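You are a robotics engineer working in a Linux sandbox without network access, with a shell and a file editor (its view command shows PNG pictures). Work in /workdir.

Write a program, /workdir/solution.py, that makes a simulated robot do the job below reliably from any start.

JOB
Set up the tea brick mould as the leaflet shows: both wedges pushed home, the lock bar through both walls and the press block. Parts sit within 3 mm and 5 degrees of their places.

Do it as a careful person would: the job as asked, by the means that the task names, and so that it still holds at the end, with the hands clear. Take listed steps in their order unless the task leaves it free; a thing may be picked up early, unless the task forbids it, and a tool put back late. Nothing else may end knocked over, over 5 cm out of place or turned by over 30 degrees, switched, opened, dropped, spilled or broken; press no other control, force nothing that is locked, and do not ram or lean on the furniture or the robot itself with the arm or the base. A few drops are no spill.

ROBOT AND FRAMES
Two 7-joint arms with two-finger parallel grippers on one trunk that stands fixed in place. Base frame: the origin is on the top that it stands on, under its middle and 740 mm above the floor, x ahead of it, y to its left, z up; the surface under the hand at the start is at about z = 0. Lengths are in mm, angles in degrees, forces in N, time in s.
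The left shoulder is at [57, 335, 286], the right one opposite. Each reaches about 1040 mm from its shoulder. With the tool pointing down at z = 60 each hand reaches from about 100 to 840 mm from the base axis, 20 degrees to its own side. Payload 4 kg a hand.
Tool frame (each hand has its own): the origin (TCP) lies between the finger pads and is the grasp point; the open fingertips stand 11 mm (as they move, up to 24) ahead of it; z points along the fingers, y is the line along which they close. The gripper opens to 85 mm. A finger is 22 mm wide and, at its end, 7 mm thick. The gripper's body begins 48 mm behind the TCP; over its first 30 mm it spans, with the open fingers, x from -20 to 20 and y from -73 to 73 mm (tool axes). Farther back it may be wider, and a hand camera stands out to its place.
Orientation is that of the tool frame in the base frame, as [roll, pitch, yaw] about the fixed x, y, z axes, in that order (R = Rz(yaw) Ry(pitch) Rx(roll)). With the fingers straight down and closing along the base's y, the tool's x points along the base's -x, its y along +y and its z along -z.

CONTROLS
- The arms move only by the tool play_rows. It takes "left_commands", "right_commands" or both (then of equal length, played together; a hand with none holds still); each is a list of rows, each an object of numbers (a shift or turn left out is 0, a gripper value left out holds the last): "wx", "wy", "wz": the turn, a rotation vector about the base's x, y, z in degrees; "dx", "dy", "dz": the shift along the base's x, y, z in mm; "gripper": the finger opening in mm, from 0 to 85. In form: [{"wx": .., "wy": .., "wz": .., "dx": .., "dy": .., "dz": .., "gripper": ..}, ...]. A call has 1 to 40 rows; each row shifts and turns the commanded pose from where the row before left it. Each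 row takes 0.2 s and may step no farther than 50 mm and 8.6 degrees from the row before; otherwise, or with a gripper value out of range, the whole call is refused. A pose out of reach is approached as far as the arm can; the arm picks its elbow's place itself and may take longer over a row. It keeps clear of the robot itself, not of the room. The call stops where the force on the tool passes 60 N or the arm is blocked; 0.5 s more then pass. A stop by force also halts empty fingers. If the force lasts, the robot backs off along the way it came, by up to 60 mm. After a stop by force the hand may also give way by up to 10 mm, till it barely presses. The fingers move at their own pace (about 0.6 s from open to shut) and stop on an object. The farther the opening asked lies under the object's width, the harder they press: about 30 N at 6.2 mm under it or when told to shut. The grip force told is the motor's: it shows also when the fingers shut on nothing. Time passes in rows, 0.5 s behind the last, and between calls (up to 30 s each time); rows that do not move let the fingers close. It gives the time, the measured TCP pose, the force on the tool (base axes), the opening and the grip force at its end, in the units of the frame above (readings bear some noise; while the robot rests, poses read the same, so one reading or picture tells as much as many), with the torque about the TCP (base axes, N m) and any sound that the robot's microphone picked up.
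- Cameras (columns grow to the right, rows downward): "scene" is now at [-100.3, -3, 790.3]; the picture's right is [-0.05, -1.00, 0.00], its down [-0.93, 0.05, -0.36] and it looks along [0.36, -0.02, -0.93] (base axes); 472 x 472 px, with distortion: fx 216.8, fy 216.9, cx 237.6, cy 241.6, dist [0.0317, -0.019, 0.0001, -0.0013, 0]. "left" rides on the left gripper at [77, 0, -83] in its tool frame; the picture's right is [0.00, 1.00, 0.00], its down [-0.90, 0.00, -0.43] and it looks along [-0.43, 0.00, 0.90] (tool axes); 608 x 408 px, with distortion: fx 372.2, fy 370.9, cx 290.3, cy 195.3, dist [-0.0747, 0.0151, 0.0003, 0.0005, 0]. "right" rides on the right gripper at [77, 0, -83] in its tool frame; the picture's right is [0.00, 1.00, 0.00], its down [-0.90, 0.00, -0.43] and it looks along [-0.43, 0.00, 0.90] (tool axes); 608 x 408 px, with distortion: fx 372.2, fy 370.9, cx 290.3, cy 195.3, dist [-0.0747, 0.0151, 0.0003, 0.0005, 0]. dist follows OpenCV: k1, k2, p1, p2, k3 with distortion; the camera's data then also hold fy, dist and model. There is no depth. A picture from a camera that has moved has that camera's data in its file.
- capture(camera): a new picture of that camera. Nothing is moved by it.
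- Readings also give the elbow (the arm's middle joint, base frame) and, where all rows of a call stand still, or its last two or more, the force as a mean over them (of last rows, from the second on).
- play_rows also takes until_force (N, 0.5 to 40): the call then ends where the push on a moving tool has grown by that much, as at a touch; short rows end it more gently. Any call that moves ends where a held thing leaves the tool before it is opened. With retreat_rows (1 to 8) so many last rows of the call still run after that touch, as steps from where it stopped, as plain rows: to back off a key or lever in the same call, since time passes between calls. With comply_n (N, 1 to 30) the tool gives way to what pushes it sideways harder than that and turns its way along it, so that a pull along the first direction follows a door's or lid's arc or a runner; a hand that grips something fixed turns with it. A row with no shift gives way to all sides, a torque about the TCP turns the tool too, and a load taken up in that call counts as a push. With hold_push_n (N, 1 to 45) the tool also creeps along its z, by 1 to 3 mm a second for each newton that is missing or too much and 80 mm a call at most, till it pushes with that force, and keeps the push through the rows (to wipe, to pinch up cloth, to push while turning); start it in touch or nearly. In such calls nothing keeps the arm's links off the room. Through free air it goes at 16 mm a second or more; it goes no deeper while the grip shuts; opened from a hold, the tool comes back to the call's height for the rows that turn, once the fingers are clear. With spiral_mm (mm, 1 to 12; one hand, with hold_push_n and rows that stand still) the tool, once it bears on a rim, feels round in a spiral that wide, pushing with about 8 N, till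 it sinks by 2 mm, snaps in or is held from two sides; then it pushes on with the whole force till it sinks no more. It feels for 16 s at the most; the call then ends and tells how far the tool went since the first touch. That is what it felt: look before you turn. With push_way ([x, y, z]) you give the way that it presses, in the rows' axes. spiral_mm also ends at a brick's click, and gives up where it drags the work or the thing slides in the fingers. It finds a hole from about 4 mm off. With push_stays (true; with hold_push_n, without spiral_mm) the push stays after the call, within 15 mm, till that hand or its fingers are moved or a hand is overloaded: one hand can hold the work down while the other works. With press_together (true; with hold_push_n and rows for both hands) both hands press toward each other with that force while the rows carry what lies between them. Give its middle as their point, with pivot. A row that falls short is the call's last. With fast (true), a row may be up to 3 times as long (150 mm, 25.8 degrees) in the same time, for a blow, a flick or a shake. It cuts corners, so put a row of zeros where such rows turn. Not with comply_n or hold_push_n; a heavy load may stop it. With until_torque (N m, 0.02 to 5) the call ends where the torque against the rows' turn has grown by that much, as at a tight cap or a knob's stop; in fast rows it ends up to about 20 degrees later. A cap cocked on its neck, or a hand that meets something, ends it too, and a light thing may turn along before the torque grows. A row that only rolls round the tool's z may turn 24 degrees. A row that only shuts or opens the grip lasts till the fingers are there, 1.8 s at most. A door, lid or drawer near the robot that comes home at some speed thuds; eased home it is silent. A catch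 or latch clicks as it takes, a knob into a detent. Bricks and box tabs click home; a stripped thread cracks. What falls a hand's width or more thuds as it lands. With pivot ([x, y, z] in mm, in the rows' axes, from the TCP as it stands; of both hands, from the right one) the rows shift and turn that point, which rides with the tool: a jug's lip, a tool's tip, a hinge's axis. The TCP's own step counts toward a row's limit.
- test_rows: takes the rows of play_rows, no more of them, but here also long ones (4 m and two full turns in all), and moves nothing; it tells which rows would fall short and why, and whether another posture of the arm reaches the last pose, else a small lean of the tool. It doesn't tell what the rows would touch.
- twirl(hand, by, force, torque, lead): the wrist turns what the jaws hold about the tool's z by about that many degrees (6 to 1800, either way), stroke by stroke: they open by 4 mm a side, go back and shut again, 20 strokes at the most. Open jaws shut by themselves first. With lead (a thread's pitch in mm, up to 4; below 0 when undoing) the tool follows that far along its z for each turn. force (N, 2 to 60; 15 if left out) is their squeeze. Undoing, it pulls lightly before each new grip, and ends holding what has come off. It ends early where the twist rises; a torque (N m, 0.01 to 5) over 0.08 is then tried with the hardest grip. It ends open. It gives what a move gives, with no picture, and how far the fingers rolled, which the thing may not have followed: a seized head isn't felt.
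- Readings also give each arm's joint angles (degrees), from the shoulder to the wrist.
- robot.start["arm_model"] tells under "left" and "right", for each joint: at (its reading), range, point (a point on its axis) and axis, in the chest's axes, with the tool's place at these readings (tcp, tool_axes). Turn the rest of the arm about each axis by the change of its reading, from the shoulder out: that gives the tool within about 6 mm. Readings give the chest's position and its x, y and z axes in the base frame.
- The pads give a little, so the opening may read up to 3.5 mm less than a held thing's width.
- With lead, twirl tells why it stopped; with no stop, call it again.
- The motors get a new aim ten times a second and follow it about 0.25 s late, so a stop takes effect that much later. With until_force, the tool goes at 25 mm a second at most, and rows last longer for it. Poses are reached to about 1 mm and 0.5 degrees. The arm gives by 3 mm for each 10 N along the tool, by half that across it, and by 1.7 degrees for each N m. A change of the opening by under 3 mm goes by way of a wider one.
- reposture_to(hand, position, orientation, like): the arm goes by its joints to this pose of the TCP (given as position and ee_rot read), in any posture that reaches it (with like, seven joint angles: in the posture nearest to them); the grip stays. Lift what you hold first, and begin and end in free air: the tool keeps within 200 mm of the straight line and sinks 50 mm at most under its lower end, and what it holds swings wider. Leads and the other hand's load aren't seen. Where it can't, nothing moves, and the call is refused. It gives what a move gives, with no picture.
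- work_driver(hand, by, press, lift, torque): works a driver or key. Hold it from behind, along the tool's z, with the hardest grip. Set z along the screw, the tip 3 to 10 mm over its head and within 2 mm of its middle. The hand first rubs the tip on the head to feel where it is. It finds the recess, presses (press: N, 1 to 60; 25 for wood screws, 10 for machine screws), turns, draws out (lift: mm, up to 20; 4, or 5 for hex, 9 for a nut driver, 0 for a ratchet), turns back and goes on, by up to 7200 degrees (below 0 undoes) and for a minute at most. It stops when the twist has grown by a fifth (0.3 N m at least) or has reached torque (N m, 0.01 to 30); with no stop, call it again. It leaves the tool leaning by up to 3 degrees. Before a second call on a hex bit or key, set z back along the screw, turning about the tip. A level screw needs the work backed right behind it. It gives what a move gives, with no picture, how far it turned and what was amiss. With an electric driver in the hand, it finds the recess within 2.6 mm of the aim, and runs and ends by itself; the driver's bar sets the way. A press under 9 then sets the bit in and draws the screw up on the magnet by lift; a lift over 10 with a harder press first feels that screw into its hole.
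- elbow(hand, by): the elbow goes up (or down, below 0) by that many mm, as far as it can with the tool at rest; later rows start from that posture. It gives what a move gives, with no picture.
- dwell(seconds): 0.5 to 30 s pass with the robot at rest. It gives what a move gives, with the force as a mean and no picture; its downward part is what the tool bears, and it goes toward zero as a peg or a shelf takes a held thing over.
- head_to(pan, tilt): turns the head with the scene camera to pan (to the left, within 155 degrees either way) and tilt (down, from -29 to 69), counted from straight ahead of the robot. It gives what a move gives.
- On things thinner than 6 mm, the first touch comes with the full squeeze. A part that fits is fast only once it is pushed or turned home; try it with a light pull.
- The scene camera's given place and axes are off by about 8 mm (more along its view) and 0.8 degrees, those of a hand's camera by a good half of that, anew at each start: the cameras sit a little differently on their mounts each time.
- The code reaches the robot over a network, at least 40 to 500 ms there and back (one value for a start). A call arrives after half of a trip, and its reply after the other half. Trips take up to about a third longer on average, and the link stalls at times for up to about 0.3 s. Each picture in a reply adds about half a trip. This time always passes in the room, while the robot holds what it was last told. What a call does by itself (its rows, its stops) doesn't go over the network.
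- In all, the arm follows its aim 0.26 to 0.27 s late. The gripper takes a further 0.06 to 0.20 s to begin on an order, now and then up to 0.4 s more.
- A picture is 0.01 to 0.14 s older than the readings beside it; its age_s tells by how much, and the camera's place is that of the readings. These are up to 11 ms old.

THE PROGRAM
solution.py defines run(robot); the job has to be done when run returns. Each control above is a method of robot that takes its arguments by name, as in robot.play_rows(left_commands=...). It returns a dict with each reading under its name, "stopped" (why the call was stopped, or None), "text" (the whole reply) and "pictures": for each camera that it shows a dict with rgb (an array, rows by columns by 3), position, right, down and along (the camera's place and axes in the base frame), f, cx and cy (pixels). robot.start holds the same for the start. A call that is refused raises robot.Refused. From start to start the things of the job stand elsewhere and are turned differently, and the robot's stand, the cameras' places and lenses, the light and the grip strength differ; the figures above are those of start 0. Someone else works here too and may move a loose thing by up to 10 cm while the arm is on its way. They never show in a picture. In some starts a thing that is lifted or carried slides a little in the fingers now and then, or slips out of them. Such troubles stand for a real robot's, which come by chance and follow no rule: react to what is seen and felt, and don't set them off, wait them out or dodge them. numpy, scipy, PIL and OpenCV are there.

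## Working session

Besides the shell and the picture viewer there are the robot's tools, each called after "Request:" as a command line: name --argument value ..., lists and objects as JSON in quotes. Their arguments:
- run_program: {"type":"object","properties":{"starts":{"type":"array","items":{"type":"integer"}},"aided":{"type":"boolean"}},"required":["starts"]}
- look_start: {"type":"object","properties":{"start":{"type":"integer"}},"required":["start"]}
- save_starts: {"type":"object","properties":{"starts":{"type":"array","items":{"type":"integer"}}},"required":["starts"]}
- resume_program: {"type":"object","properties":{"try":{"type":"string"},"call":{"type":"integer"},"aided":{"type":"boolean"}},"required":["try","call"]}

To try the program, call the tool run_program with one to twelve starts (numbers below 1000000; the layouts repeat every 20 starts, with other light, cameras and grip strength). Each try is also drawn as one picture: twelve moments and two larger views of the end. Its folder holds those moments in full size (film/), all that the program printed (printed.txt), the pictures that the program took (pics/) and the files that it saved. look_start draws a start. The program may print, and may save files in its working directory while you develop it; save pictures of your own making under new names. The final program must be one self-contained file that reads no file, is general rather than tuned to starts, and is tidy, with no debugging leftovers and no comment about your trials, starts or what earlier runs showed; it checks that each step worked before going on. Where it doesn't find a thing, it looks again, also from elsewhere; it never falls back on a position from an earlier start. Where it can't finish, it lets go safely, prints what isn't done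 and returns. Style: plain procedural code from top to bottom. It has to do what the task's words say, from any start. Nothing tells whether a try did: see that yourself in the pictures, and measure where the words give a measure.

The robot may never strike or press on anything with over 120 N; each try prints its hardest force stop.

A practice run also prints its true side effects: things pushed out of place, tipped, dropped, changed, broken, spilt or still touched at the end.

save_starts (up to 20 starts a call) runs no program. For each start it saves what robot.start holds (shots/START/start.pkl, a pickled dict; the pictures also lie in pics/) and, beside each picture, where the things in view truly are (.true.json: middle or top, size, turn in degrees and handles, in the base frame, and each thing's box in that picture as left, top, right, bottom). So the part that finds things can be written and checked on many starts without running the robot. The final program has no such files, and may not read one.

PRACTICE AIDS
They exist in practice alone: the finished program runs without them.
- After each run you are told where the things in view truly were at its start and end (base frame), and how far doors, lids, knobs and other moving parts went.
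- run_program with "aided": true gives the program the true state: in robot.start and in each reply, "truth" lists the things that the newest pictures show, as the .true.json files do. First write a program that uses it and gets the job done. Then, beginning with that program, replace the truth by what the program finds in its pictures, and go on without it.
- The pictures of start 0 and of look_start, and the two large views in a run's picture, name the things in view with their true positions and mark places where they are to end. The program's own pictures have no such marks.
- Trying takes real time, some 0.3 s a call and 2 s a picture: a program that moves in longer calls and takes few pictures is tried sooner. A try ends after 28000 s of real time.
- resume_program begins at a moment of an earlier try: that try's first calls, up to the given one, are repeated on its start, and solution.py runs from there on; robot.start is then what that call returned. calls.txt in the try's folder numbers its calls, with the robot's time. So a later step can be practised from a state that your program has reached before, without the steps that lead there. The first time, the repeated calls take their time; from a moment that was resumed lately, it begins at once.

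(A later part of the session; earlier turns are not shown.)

View /workdir/pics/s1.png

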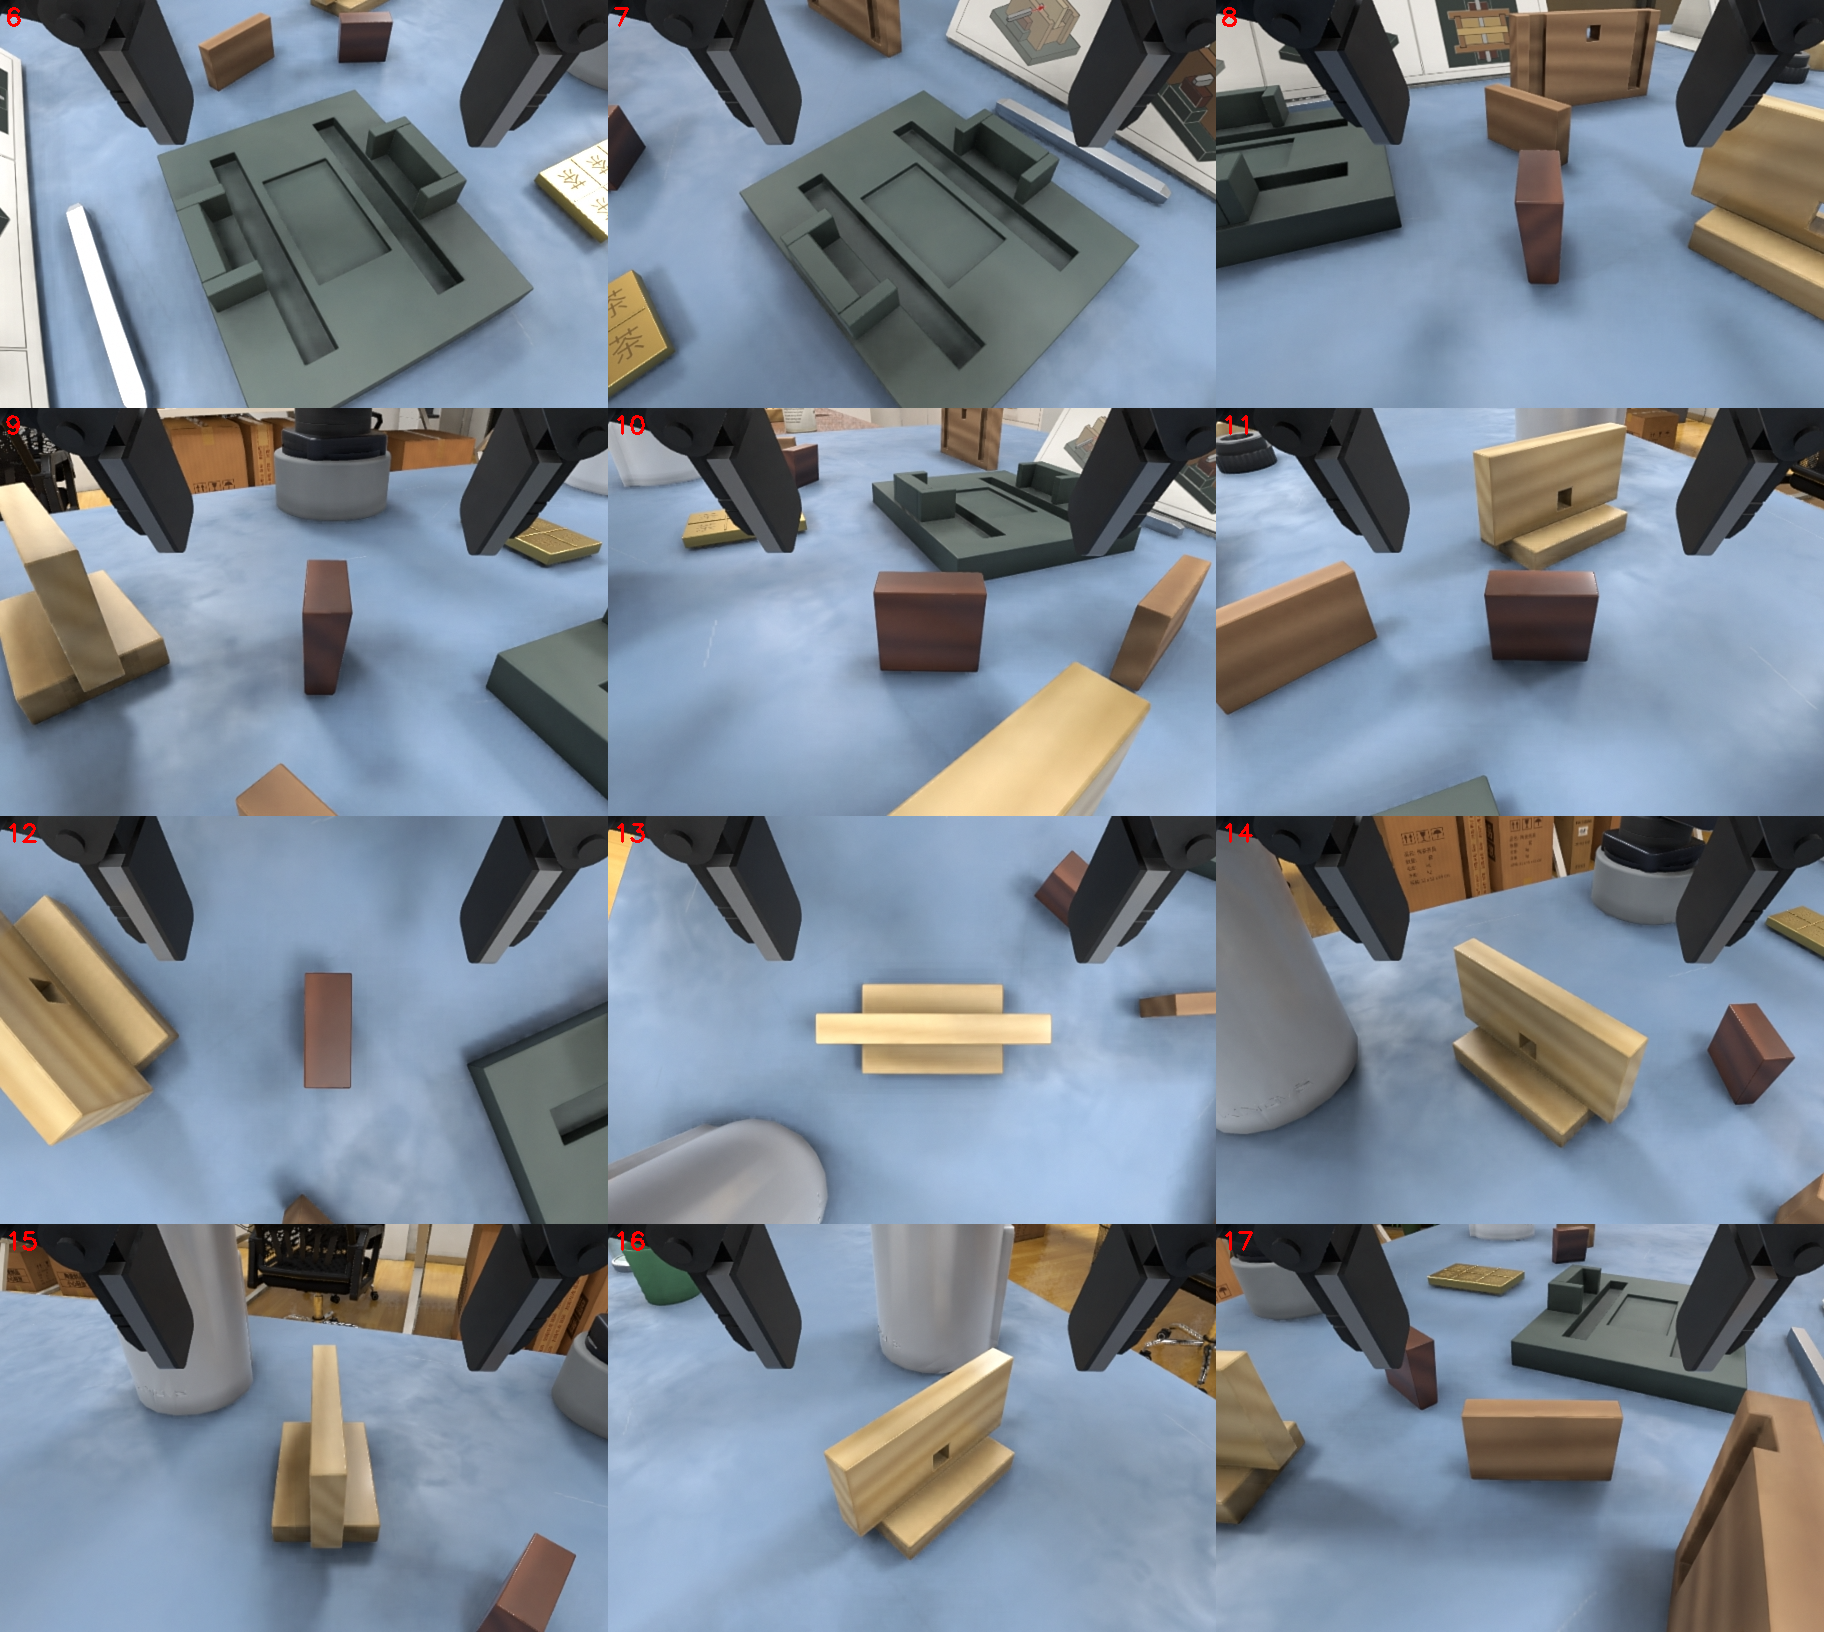

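View /workdir/pics/s2.png

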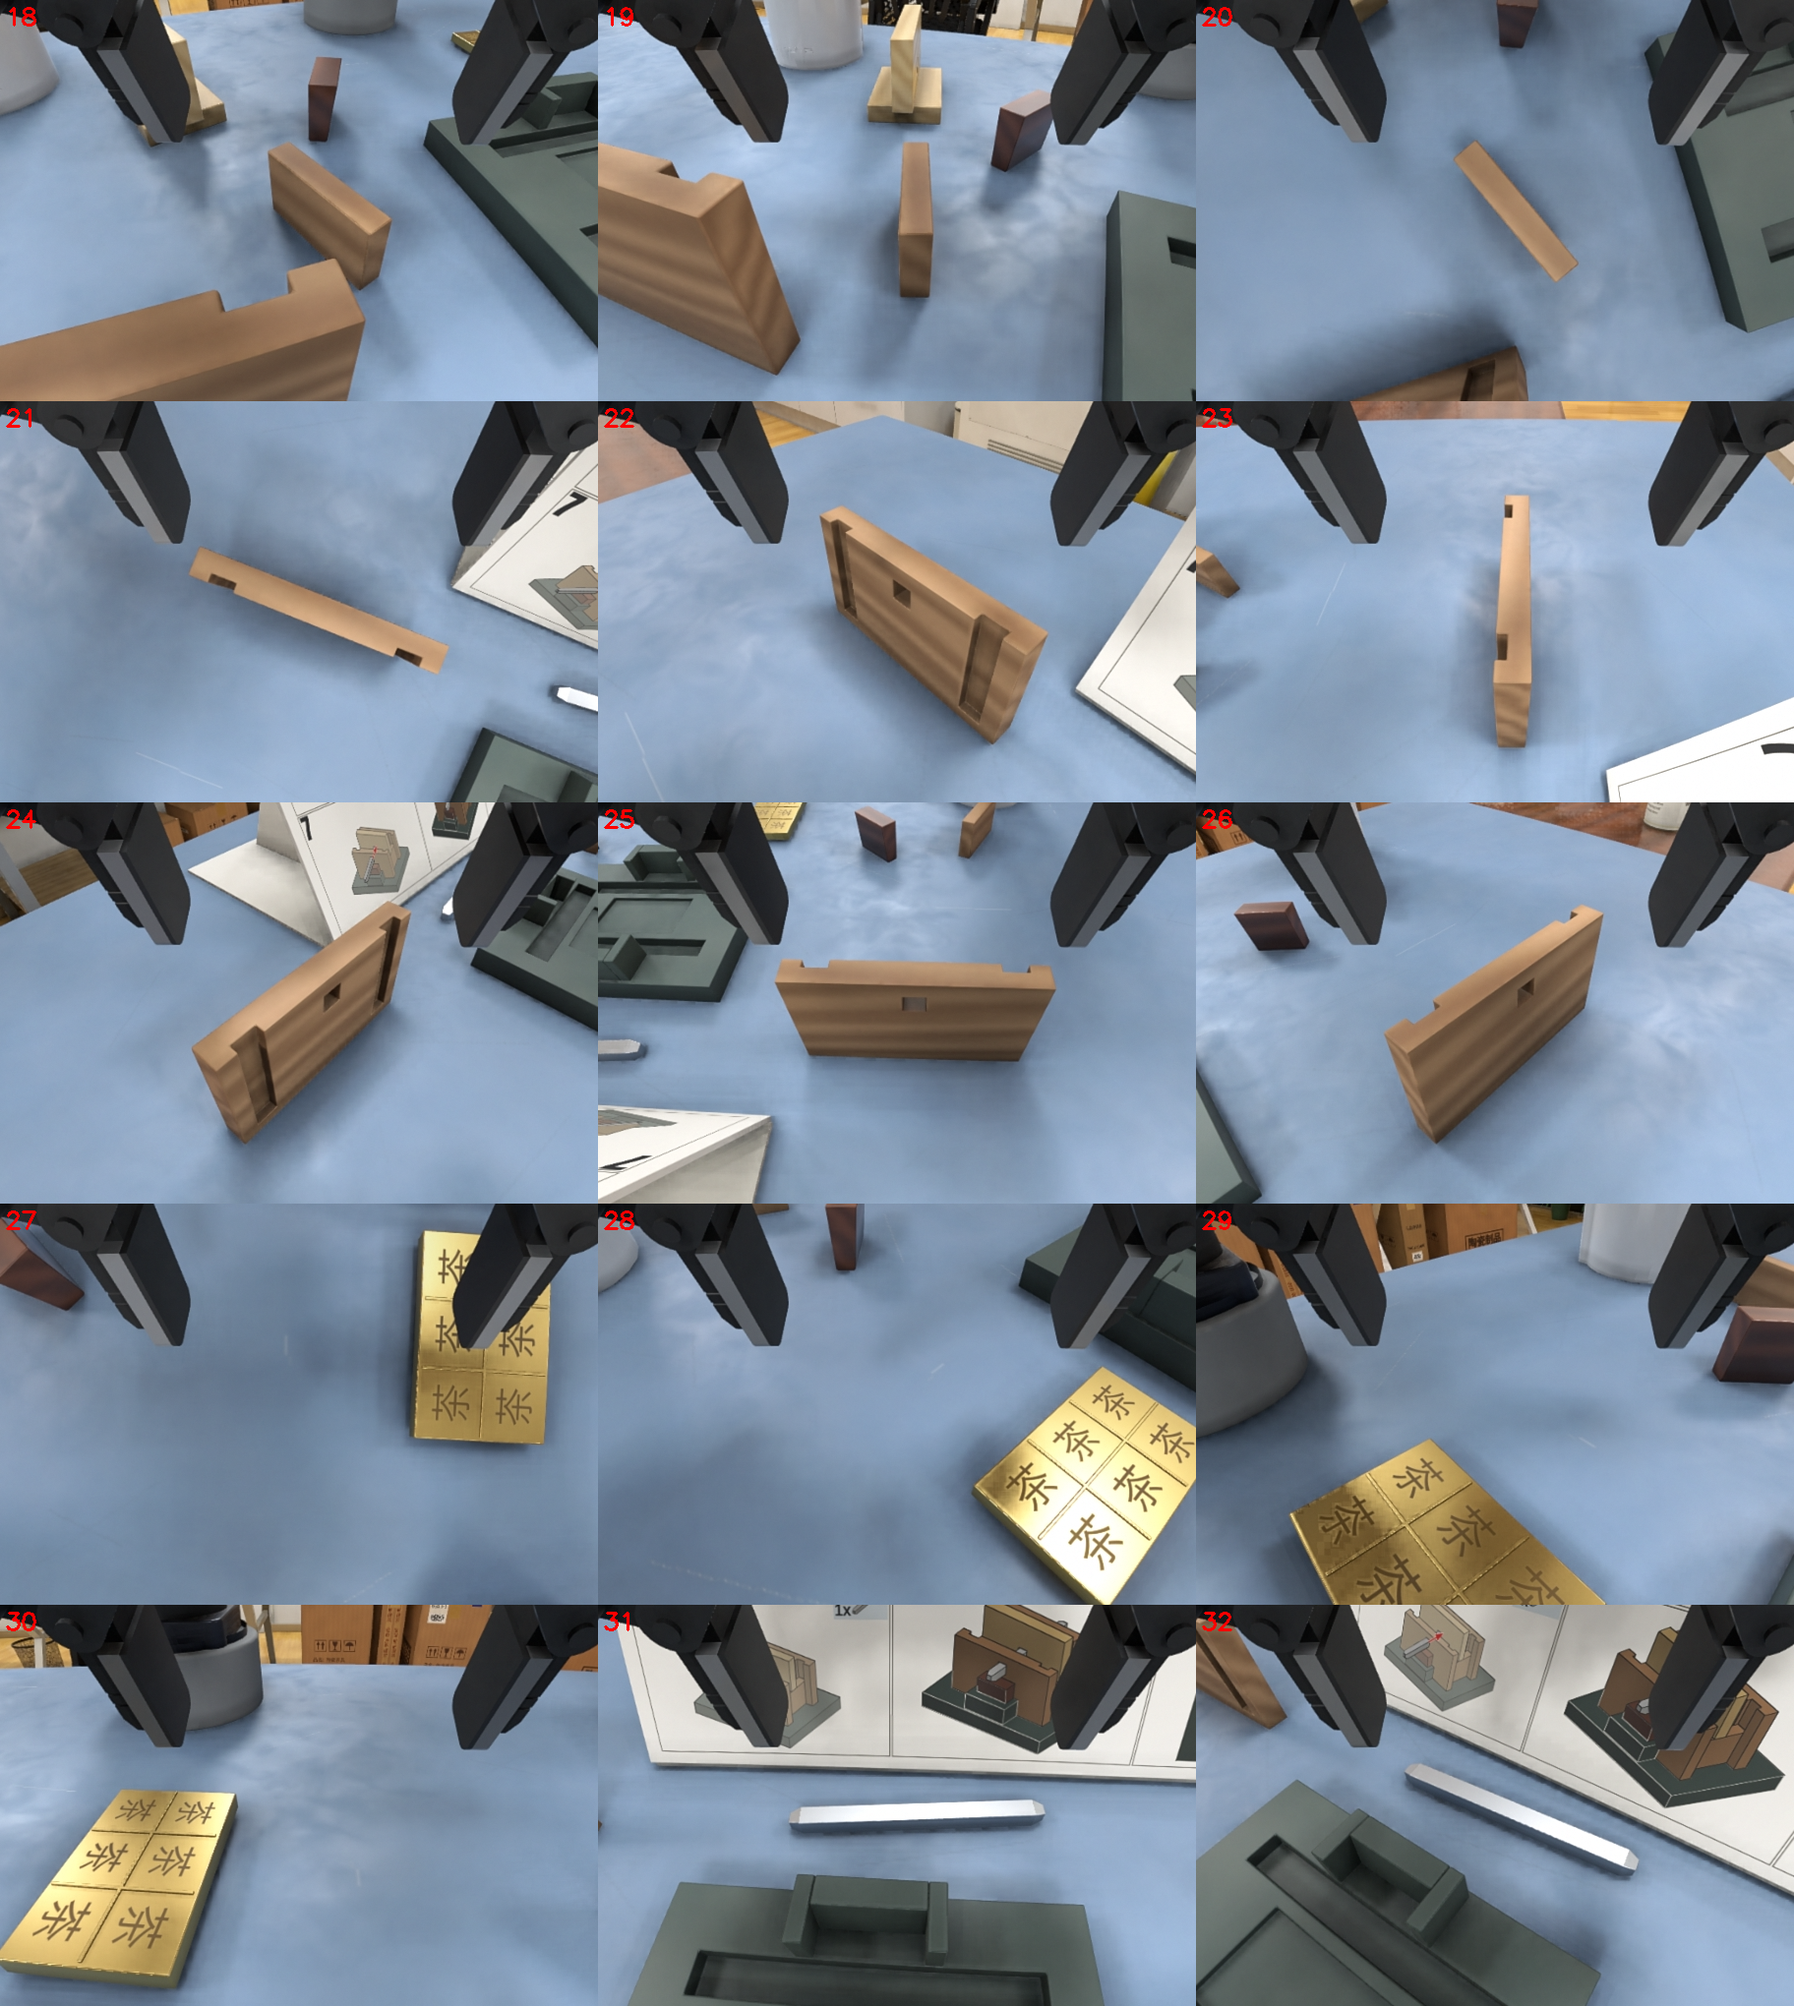

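```bash
cd /workdir; cat > dev/geo.py <<'E'
import numpy as np, cv2
from scipy.spatial.transform import Rotation as Rot
from scipy.ndimage import map_coordinates
FACES = [(0,1,3,2),(4,6,7,5),(0,4,5,1),(2,3,7,6),(0,2,6,4),(1,5,7,3)]
EDGES = [(a, a|b) for a in range(8) for b in (1,2,4) if not a & b]
def box(x0,x1,y0,y1,z0,z1):
    return np.array([[x,y,z] for x in (x0,x1) for y in (y0,y1) for z in (z0,z1)], float)
def planes(v):
    out=[]
    c=v.mean(0)
    for f in FACES:
        n=np.cross(v[f[2]]-v[f[0]], v[f[3]]-v[f[1]]); n/=np.linalg.norm(n)
        d=n@v[list(f)].mean(0)
        if n@c>d: n,d=-n,-d
        out.append([*n,d])
    return np.array(out)
def mirror(sol, ax):
    m=np.ones(3); m[ax]=-1
    return sol+[s*m for s in sol]
def bed(p):
    H=p['H'];L=p['L'];W=p['W']
    s=[box(0,L,0,W,0,H-p['sd']), box(0,p['px'],0,p['py'],H-p['sd'],H-p['pd']), box(p['px'],L,0,p['py'],H-p['sd'],H),
       box(0,L,p['py'],p['s0'],H-p['sd'],H), box(p['sl'],L,p['s0'],p['s1'],H-p['sd'],H), box(0,L,p['s1'],W,H-p['sd'],H),
       box(p['c0'],p['c1'],p['cy'],W,H,p['T'])]
    b=box(0,p['c0'],p['bt'],W,H,p['T']); b[[0,4],1]=p['bb']
    return mirror(mirror(s+[b],0),1)
def longwall(p):
    L,T,H=p['L'],p['T'],p['H']
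    s=[box(0,p['hw'],-T,T,0,p['h0']),box(0,p['hw'],-T,T,p['h1'],H),box(p['hw'],p['g0'],-T,T,0,H),
       box(p['g0'],p['g1'],-T+p['gd'],T,p['gz'],H),box(p['g0'],p['g1'],-T,T,0,p['gz']),box(p['g1'],L,-T,T,0,H)]
    return mirror(s,0)
def short(p): return [box(-p['T'],p['T'],-p['L'],p['L'],0,p['H'])]
def wedge(p):
    b=box(-p['L'],p['L'],-p['T'],p['T'],0,p['H']); b[[2,6],1]=p['B']
    return [b]
def block(p):
    return mirror([box(0,p['fx'],-p['fy'],p['fy'],0,p['fz']),box(0,p['hw'],-p['T'],p['T'],p['fz'],p['h0']),box(0,p['hw'],-p['T'],p['T'],p['h1'],p['H']),box(p['hw'],p['L'],-p['T'],p['T'],p['fz'],p['H'])],0)
def plate(p): return [box(-p['L'],p['L'],-p['W'],p['W'],0,p['H'])]
def bar(p):
    T=p['T'];t=p['t']
    b=box(-T,T,p['M'],p['L'],0,2*T); b[[2,3,6,7]]=[[-t,p['L'],T-t],[-t,p['L'],T+t],[t,p['L'],T-t],[t,p['L'],T+t]]
    return mirror([box(-T,T,0,p['M'],0,2*T),b],1)
def inside(PL,P):
    return ((np.einsum('sfk,nk->nsf',PL[:,:,:3],P)-PL[:,:,3])<=1e-9).all(2).any(1)
def creases(sol, step=2.0):
    PL=np.array([planes(s) for s in sol])
    ids=[];outs=[];seen=set()
    ang=(np.arange(16)+.5)*np.pi/8
    for si,v in enumerate(sol):
        for a,b in EDGES:
            d=v[b]-v[a]; l=np.linalg.norm(d); d=d/l
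            n=max(1,int(round(l/step)))
            u=np.eye(3)[np.argmin(abs(d))]; u=u-d*(u@d); u/=np.linalg.norm(u); w=np.cross(d,u)
            ring=np.outer(np.cos(ang),u)+np.outer(np.sin(ang),w)
            for t in (np.arange(n)+.5)/n:
                P=v[a]+t*l*d
                ins=inside(PL,P+.2*ring)
                key=tuple(np.round(P/1.0).astype(int))
                if ins.sum() in (0,8,16) or key in seen: continue
                seen.add(key)
                o=ring[~ins].sum(0); o/=np.linalg.norm(o)
                ids.append((si,a,b,t,ins.sum()<8)); outs.append(o)
    return np.array(ids),np.array(outs),PL
def points(sol,ids):
    V=np.array(sol); s,a,b=ids[:,:3].T.astype(int)
    d=V[s,b]-V[s,a]
    return V[s,a]+d*ids[:,3:4], d/np.linalg.norm(d,axis=1)[:,None]
def blocked(PL,C,P):
    den=np.einsum('sfk,nk->nsf',PL[:,:,:3],P-C); num=PL[:,:,3]-PL[:,:,:3]@C
    den=np.where(abs(den)<1e-9,1e-9,den)
    t=num/den
    t0=np.where(den<0,t,0).max(2); t1=np.where(den>0,t,1).min(2)
    return (np.maximum(t0,0)<np.minimum(t1,1)).any(1)
def project(K,Pc):
    f,fy,cx,cy,(k1,k2,p1,p2,k3)=K
    x=Pc[:,0]/Pc[:,2];y=Pc[:,1]/Pc[:,2];r=x*x+y*y
    g=1+r*(k1+r*(k2+r*k3))
    return np.stack([f*(x*g+2*p1*x*y+p2*(r+2*x*x))+cx, fy*(y*g+p1*(r+2*y*y)+2*p2*x*y)+cy],1)
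def intr(c): return (c['f'],c['fy'],c['cx'],c['cy'],c['dist'])
def camRT(c):
    R=np.array([c['right'],c['down'],c['along']]).T
    U,_,V=np.linalg.svd(R)
    return U@V,np.array(c['position'],float)
def Rz(a): return Rot.from_euler('z',a,degrees=True).as_matrix()
def search(im,uv,nrm,W):
    s=np.arange(-W-1.5,W+1.51,.5)
    tan=nrm[:,::-1]*[1,-1]
    prof=0
    for k in(-1.5,0,1.5):
        q=(uv[:,None]+s[None,:,None]*nrm[:,None]+k*tan[:,None]).astype(np.float32)
        prof=prof+cv2.remap(im,q[...,0],q[...,1],cv2.INTER_CUBIC,borderMode=cv2.BORDER_REPLICATE)/3
    g=np.linalg.norm(prof[:,2:]-prof[:,:-2],axis=2); s=s[1:-1]
    pk=(g[:,1:-1]>=g[:,:-2])&(g[:,1:-1]>g[:,2:])
    sc=np.where(pk,g[:,1:-1]*np.exp(-.5*(s[1:-1]/W)**2),0)
    j=sc.argmax(1)+1;i=np.arange(len(j))
    a,b,c=g[i,j-1],g[i,j],g[i,j+1]
    off=s[j]+.25*(a-c)/np.minimum(a-2*b+c,-1e-6)
    return off,np.where(sc.max(1)>0,b,0)
E
cat > dev/measure.py <<'E'
import sys; sys.path.insert(0,'dev')
from geo import *
import pickle
from scipy.optimize import least_squares
np.set_printoptions(precision=2,suppress=True,linewidth=160)
DIM=dict(
 bed=(bed,dict(L=85,W=70,H=18,sd=6,pd=3,px=36,py=21,s0=26,s1=42.5,sl=66,c0=21,c1=27,cy=44,T=38,bt=57,bb=55)),
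 long=(longwall,dict(L=65,T=7.5,H=72,hw=6,h0=50,h1=62,g0=41.5,g1=54.5,gd=5,gz=6)),
 short=(short,dict(T=6,L=31.5,H=36)), wedge=(wedge,dict(L=20,T=8,B=4,H=38)),
 block=(block,dict(fx=41.5,fy=26.5,fz=12,hw=6,h0=18,h1=30,T=7,L=54,H=62)),
 plate=(plate,dict(L=41.5,W=26.5,H=10)), bar=(bar,dict(T=5,t=2.5,M=59,L=65)))
S=pickle.load(open('runs/005_start1/shots.pkl','rb'))
OBJ=[('bed',[311,29,-93],range(0,8)),('wedge',[196,-103,-26],range(8,13)),('block',[138,-200,16],[13,14,15,16,11,19]),('short',[289,-139,110],[17,18,19,20,6]),
 ('long',[419,245,-91],range(21,27)),('plate',[168,26,-3],range(27,31)),('bar',[429,8,3],[31,32,6,7])]
def fingermask(uv):
    u,v=uv.T
    return (v>255)&((u<165)|(u>400))
for s in S: s['im']=cv2.GaussianBlur(s['pic']['rgb'].astype(np.float32),(0,0),.7)
def cam(s,c):
    R,t=camRT(s['pic'])
    return R@Rot.from_rotvec(c[3:6],degrees=True).as_matrix(), t+R@c[:3]
def K(s,c):
    k=list(intr(s['pic'])); k[0]*=1+c[7]/100; k[1]*=1+c[7]/100; k[2]+=c[8];k[3]+=c[9]; return k
def uvs(s,c,pose,P):
    R,t=cam(s,c)
    return project(K(s,c),(P@Rz(pose[2]).T+[pose[0],pose[1],c[6]]-t)@R)
def match(objs,c,W,draw=None):
    out=[]
    for oi,(name,pose,views) in enumerate(objs):
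        sol=DIM[name][0](DIM[name][1]); ids,o,PL=creases(sol); P,D=points(sol,ids)
        for v in views:
            s=S[v];R,t=cam(s,c); C=Rz(pose[2]).T@(t-[pose[0],pose[1],c[6]])
            vis=~blocked(PL,C,P+.1*o)
            uv=uvs(s,c,pose,P); tg=uvs(s,c,pose,P+D)-uv; tg/=np.linalg.norm(tg,axis=1)[:,None]; n=tg[:,::-1]*[1,-1]
            vis&=(uv>5).all(1)&(uv<[603,403]).all(1)&~fingermask(uv)
            if not vis.any(): continue
            off,g=search(s['im'],uv[vis],n[vis],W)
            ok=g>4
            out.append((oi,v,ids[vis][ok],n[vis][ok],(uv[vis]+off[:,None]*n[vis])[ok],np.minimum(g[ok]/15,1)))
            if draw is not None:
                im=draw.setdefault(v,cv2.resize(s['pic']['rgb'][:,:,::-1],None,fx=3,fy=3,interpolation=cv2.INTER_CUBIC))
                for q in uv[vis]: cv2.circle(im,tuple(np.round((q*3+1)*16).astype(int)),20,(0,0,255),-1,cv2.LINE_AA,4)
    return out
def solve(objs,c,W,freedims,cfree,fixed=()):
    M=match(objs,c,W)
    names=sorted({o[0] for o in objs}) if freedims else []
    keys=[(n,k) for n in names for k in DIM[n][1] if (n,k) not in fixed]
    x0=np.r_[c[cfree],np.ravel([o[1] for o in objs]),[DIM[n][1][k] for n,k in keys]].astype(float)
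    def unpack(x):
        c[cfree]=x[:len(cfree)]; j=len(cfree)
        for o in objs: o[1][:]=x[j:j+3]; j+=3
        for (n,k),v in zip(keys,x[j:]): DIM[n][1][k]=v
    def res(x):
        unpack(x); sol={o[0]:DIM[o[0]][0](DIM[o[0]][1]) for o in objs}; r=[]
        for oi,v,ids,n,q,w in M:
            P,_=points(sol[objs[oi][0]],ids)
            r.append(w*((uvs(S[v],c,objs[oi][1],P)-q)*n).sum(1))
        return np.concatenate(r+[.05*(x-x0)])
    f=least_squares(res,x0,loss='cauchy',f_scale=max(.4,W/4),max_nfev=12); unpack(f.x)
    print('W',W,'med',np.median(abs(f.fun)).round(3),'cam',c,flush=True)
def drawall(objs,c):
    d={}; match(objs,c,2,d)
    for v,im in d.items(): cv2.imwrite(f'pics/fit{v}.png',im[::-1,::-1])
if __name__=='__main__':
    c=np.zeros(10)
    for W in(12,8,5): solve(OBJ[1:],c,W,False,[0,1,2,3,4,5])
    drawall(OBJ,c)
    print(OBJ)
    pickle.dump((OBJ,c,DIM),open('dev/m1.pkl','wb'))
E
time python dev/measure.py; python - <<'E'
import cv2,numpy as np
cv2.imwrite('/workdir/pics/s1.png',np.vstack([np.hstack([cv2.resize(cv2.imread(f'/workdir/pics/fit{i}.png'),None,fx=.5,fy=.5,interpolation=cv2.INTER_AREA) for i in r]) for r in((0,6),(9,16),(22,31))]))
E
```

```text
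W 12 med 0.627 cam [ 2.63  1.65  1.78  0.2   0.15 -0.56  0.    0.    0.    0.  ]
W 8 med 0.459 cam [ 2.47  1.74  2.18  0.21  0.25 -0.53  0.    0.    0.    0.  ]
W 5 med 0.431 cam [ 2.26  1.81  2.13  0.23  0.32 -0.54  0.    0.    0.    0.  ]
[('bed', [311, 29, -93], range(0, 8)), ('wedge', [np.float64(197.19399559350012), np.float64(-103.10356193115355), np.float64(-26.495675132997846)], range(8, 13)), ('block', [np.float64(138.77270662672083), np.float64(-199.6264473794677), np.float64(16.497513081267435)], [13, 14, 15, 16, 11, 19]), ('short', [np.float64(289.99434064938015), np.float64(-139.36441665361468), np.float64(109.71859286760261)], [17, 18, 19, 20, 6]), ('long', [np.float64(420.1937411576766), np.float64(244.60073770011763), np.float64(-91.45396120574028)], range(21, 27)), ('plate', [np.float64(169.06503132461748), np.float64(25.532948499355808), np.float64(-2.69756579649001)], range(27, 31)), ('bar', [np.float64(429.3950616760166), np.float64(8.065641732736259), np.float64(3.043919752660151)], [31, 32, 6, 7])]
real	0m8.581s
user	0m9.701s
sys	0m0.760s
```

View /workdir/pics/s1.png

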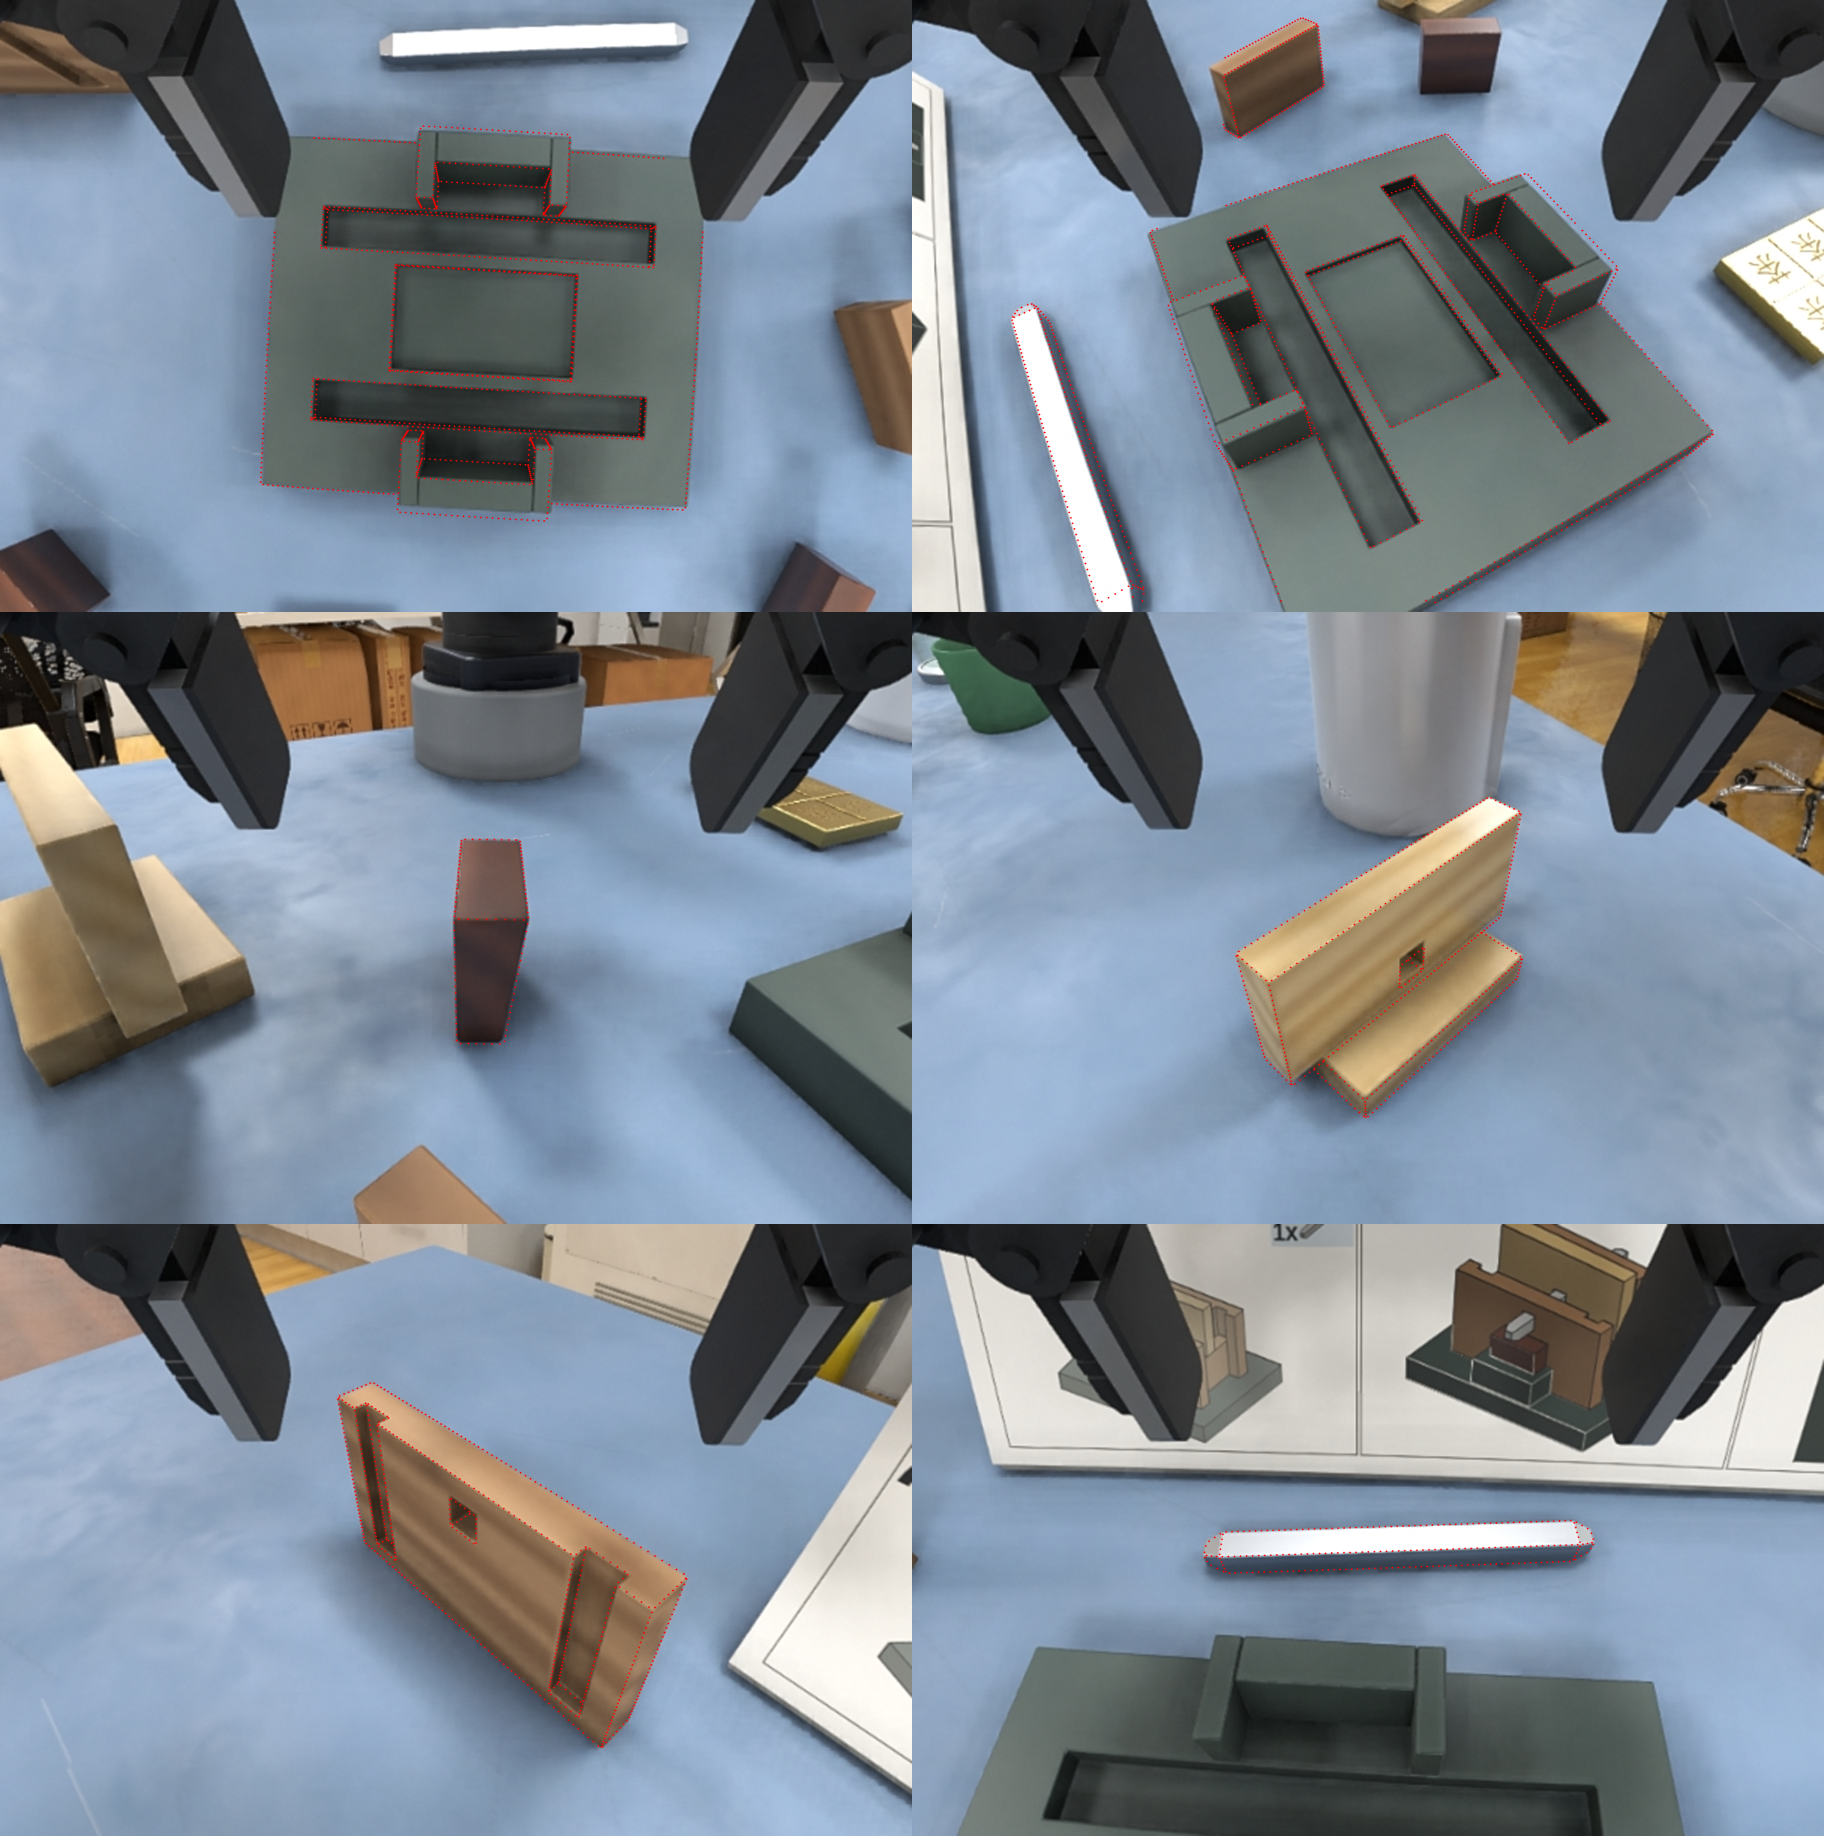

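```bash
cd /workdir; python - <<'E'
import re
s=open('dev/geo.py').read()
s=s.replace("box(p['c0'],p['c1'],p['cy'],W,H,p['T'])]","box(p['c0'],p['c1'],p['cy'],p['co'],H,p['T'])]").replace("b=box(0,p['c0'],p['bt'],W,H,p['T'])","b=box(0,p['c0'],p['bt'],p['co'],H,p['T'])")
s=s.replace("return [box(-p['L'],p['L'],-p['W'],p['W'],0,p['H'])]\ndef bar","return [box(-p['L'],p['L'],-p['W'],p['W'],p['Z'],p['H'])]\ndef bar")
open('dev/geo.py','w').write(s)
s=open('dev/measure.py').read()
s=s.replace("bt=57,bb=55","bt=57,bb=55,co=68").replace("W=26.5,H=10","W=26.5,H=10,Z=3")
s=s.replace("    drawall(OBJ,c)\n","""    for W in(4,3): solve(OBJ,c,W,False,[0,1,2,3,4,5])
    for W in(4,3,2,2,1.5): solve(OBJ,c,W,True,[0,1,2,3,4,5,6])
    for n in DIM: print(n,{k:round(float(v),2) for k,v in DIM[n][1].items()})
    drawall(OBJ,c)
""").replace("print(OBJ)","print([(o[0],np.round(o[1],2)) for o in OBJ])")
open('dev/measure.py','w').write(s)
E
time python dev/measure.py
```

```text
W 12 med 0.62 cam [ 2.61  1.66  1.78  0.2   0.16 -0.56  0.    0.    0.    0.  ]
W 8 med 0.445 cam [ 2.44  1.8   2.2   0.22  0.25 -0.54  0.    0.    0.    0.  ]
W 5 med 0.42 cam [ 2.29  1.87  2.17  0.24  0.31 -0.55  0.    0.    0.    0.  ]
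W 4 med 0.48 cam [ 2.23  1.82  2.6   0.19  0.34 -0.5   0.    0.    0.    0.  ]
W 3 med 0.458 cam [ 2.22  1.84  2.59  0.19  0.34 -0.5   0.    0.    0.    0.  ]
W 4 med 0.286 cam [ 2.13  1.54  3.14  0.16  0.37 -0.54  0.04  0.    0.    0.  ]
W 3 med 0.269 cam [ 2.11  1.61  3.14  0.18  0.38 -0.54  0.05  0.    0.    0.  ]
W 2 med 0.253 cam [ 2.11  1.66  3.14  0.19  0.37 -0.54  0.07  0.    0.    0.  ]
W 2 med 0.25 cam [ 2.11  1.67  3.14  0.19  0.37 -0.54  0.07  0.    0.    0.  ]
W 1.5 med 0.245 cam [ 2.12  1.67  3.17  0.19  0.37 -0.54  0.07  0.    0.    0.  ]
bed {'L': 84.98, 'W': 70.01, 'H': 17.39, 'sd': 8.18, 'pd': 0.4, 'px': 35.96, 'py': 20.88, 's0': 26.34, 's1': 42.57, 'sl': 65.74, 'c0': 20.86, 'c1': 27.3, 'cy': 43.13, 'T': 37.39, 'bt': 56.96, 'bb': 54.61, 'co': 67.95}
long {'L': 64.75, 'T': 7.38, 'H': 71.57, 'hw': 6.0, 'h0': 51.19, 'h1': 62.63, 'g0': 41.48, 'g1': 54.75, 'gd': 4.89, 'gz': 8.52}
short {'T': 5.94, 'L': 31.21, 'H': 35.18}
wedge {'L': 19.82, 'T': 8.03, 'B': 3.17, 'H': 37.65}
block {'fx': 41.16, 'fy': 26.15, 'fz': 13.29, 'hw': 5.93, 'h0': 20.78, 'h1': 32.92, 'T': 6.81, 'L': 53.76, 'H': 61.48}
plate {'L': 41.16, 'W': 26.13, 'H': 10.47, 'Z': 2.31}
bar {'T': 4.9, 't': 2.83, 'M': 59.0, 'L': 64.82}
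[('bed', array([311.58,  28.57, -92.62])), ('wedge', array([ 197.23, -103.05,  -26.61])), ('block', array([ 138.95, -199.56,   16.46])), ('short', array([ 289.91, -139.28,  109.65])), ('long', array([420.16, 244.67, -91.41])), ('plate', array([168.96,  26.14,  -2.72])), ('bar', array([429.39,   8.27,   3.01]))]
real	0m38.977s
user	0m47.818s
sys	0m1.017s
```

```bash
cd /workdir; cat > dev/m2.py <<'E'
import sys; sys.path.insert(0,'dev')
import measure as m
from measure import *
O,c,D=pickle.load(open('dev/m1.pkl','rb'))
for n in D: DIM[n][1].update(D[n][1])
DIM['bed'][1].update(H=17.8,pd=3,sd=8,T=37.8); DIM['long'][1].update(H=71.8); DIM['short'][1].update(H=35.8); DIM['wedge'][1].update(H=37.8); DIM['block'][1].update(H=61.8)
c[6]=-.3
fixed=[('bed','T'),('long','H'),('short','H'),('wedge','H'),('block','H'),('bed','pd')]
for W in(2,1.5): solve(O,c,W,True,[0,1,2,3,4,5,6,7,8,9],fixed)
for n in DIM: print(n,{k:round(float(v),2) for k,v in DIM[n][1].items()})
drawall(O,c)
pickle.dump((O,c,DIM),open('dev/m2.pkl','wb'))
M0=np.array([[0,1,0],[-.9026,0,-.4305],[-.4305,0,.9026]]).T
for s in S:
    P,Q=s['pose']; R=Q@M0
    s['pic'].update(position=P+Q@[76.87,0,-83],right=R[:,0],down=R[:,1],along=R[:,2])
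for W in(4,2,1.5): solve(O,c,W,False,[0,1,2,3,4,5,6],fixed)
print([(o[0],np.round(o[1],2)) for o in O])
E
time python dev/m2.py; python - <<'E'
import cv2,numpy as np
r=lambda i:cv2.imread(f'/workdir/pics/fit{i}.png')
cv2.imwrite('/workdir/pics/s1.png',np.vstack([np.hstack([r(2)[350:1050,950:1750],r(7)[250:950,800:1600]]),np.hstack([r(8)[0:700,850:1650],r(30)[500:1200,0:800]])]))
E
```

```text
W 2 med 0.272 cam [ 2.06  1.67  2.24  0.12  0.3  -0.52 -0.17  0.34 -0.65  0.51]
W 1.5 med 0.269 cam [ 2.06  1.68  2.31  0.13  0.29 -0.52 -0.16  0.31 -0.67  0.46]
bed {'L': 85.12, 'W': 70.09, 'H': 17.5, 'sd': 8.1, 'pd': 3.0, 'px': 36.07, 'py': 20.94, 's0': 26.39, 's1': 42.63, 'sl': 65.84, 'c0': 20.89, 'c1': 27.33, 'cy': 43.17, 'T': 37.8, 'bt': 56.99, 'bb': 54.7, 'co': 67.99}
long {'L': 64.87, 'T': 7.37, 'H': 71.8, 'hw': 6.02, 'h0': 51.4, 'h1': 62.86, 'g0': 41.55, 'g1': 54.84, 'gd': 4.89, 'gz': 8.62}
short {'T': 5.95, 'L': 31.26, 'H': 35.8}
wedge {'L': 19.88, 'T': 8.07, 'B': 3.05, 'H': 37.8}
block {'fx': 41.1, 'fy': 26.16, 'fz': 13.52, 'hw': 5.94, 'h0': 21.02, 'h1': 33.17, 'T': 6.83, 'L': 53.85, 'H': 61.8}
plate {'L': 41.29, 'W': 26.23, 'H': 10.65, 'Z': 2.54}
bar {'T': 4.91, 't': 2.85, 'M': 59.17, 'L': 64.98}
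W 4 med 0.278 cam [ 2.03  1.59  2.36  0.13  0.26 -0.48  0.18  0.31 -0.67  0.46]
W 2 med 0.258 cam [ 2.01  1.53  2.36  0.11  0.26 -0.47  0.15  0.31 -0.67  0.46]
W 1.5 med 0.254 cam [ 2.    1.52  2.36  0.11  0.26 -0.47  0.15  0.31 -0.67  0.46]
[('bed', array([310.57,  28.57, -92.62])), ('wedge', array([ 196.04, -102.88,  -26.39])), ('block', array([ 137.79, -199.63,   16.42])), ('short', array([ 288.97, -139.27,  109.68])), ('long', array([419.27, 244.75, -91.41])), ('plate', array([167.99,  25.79,  -2.68])), ('bar', array([428.54,   8.22,   3.  ]))]
real	0m24.449s
user	0m29.573s
sys	0m0.815s
```

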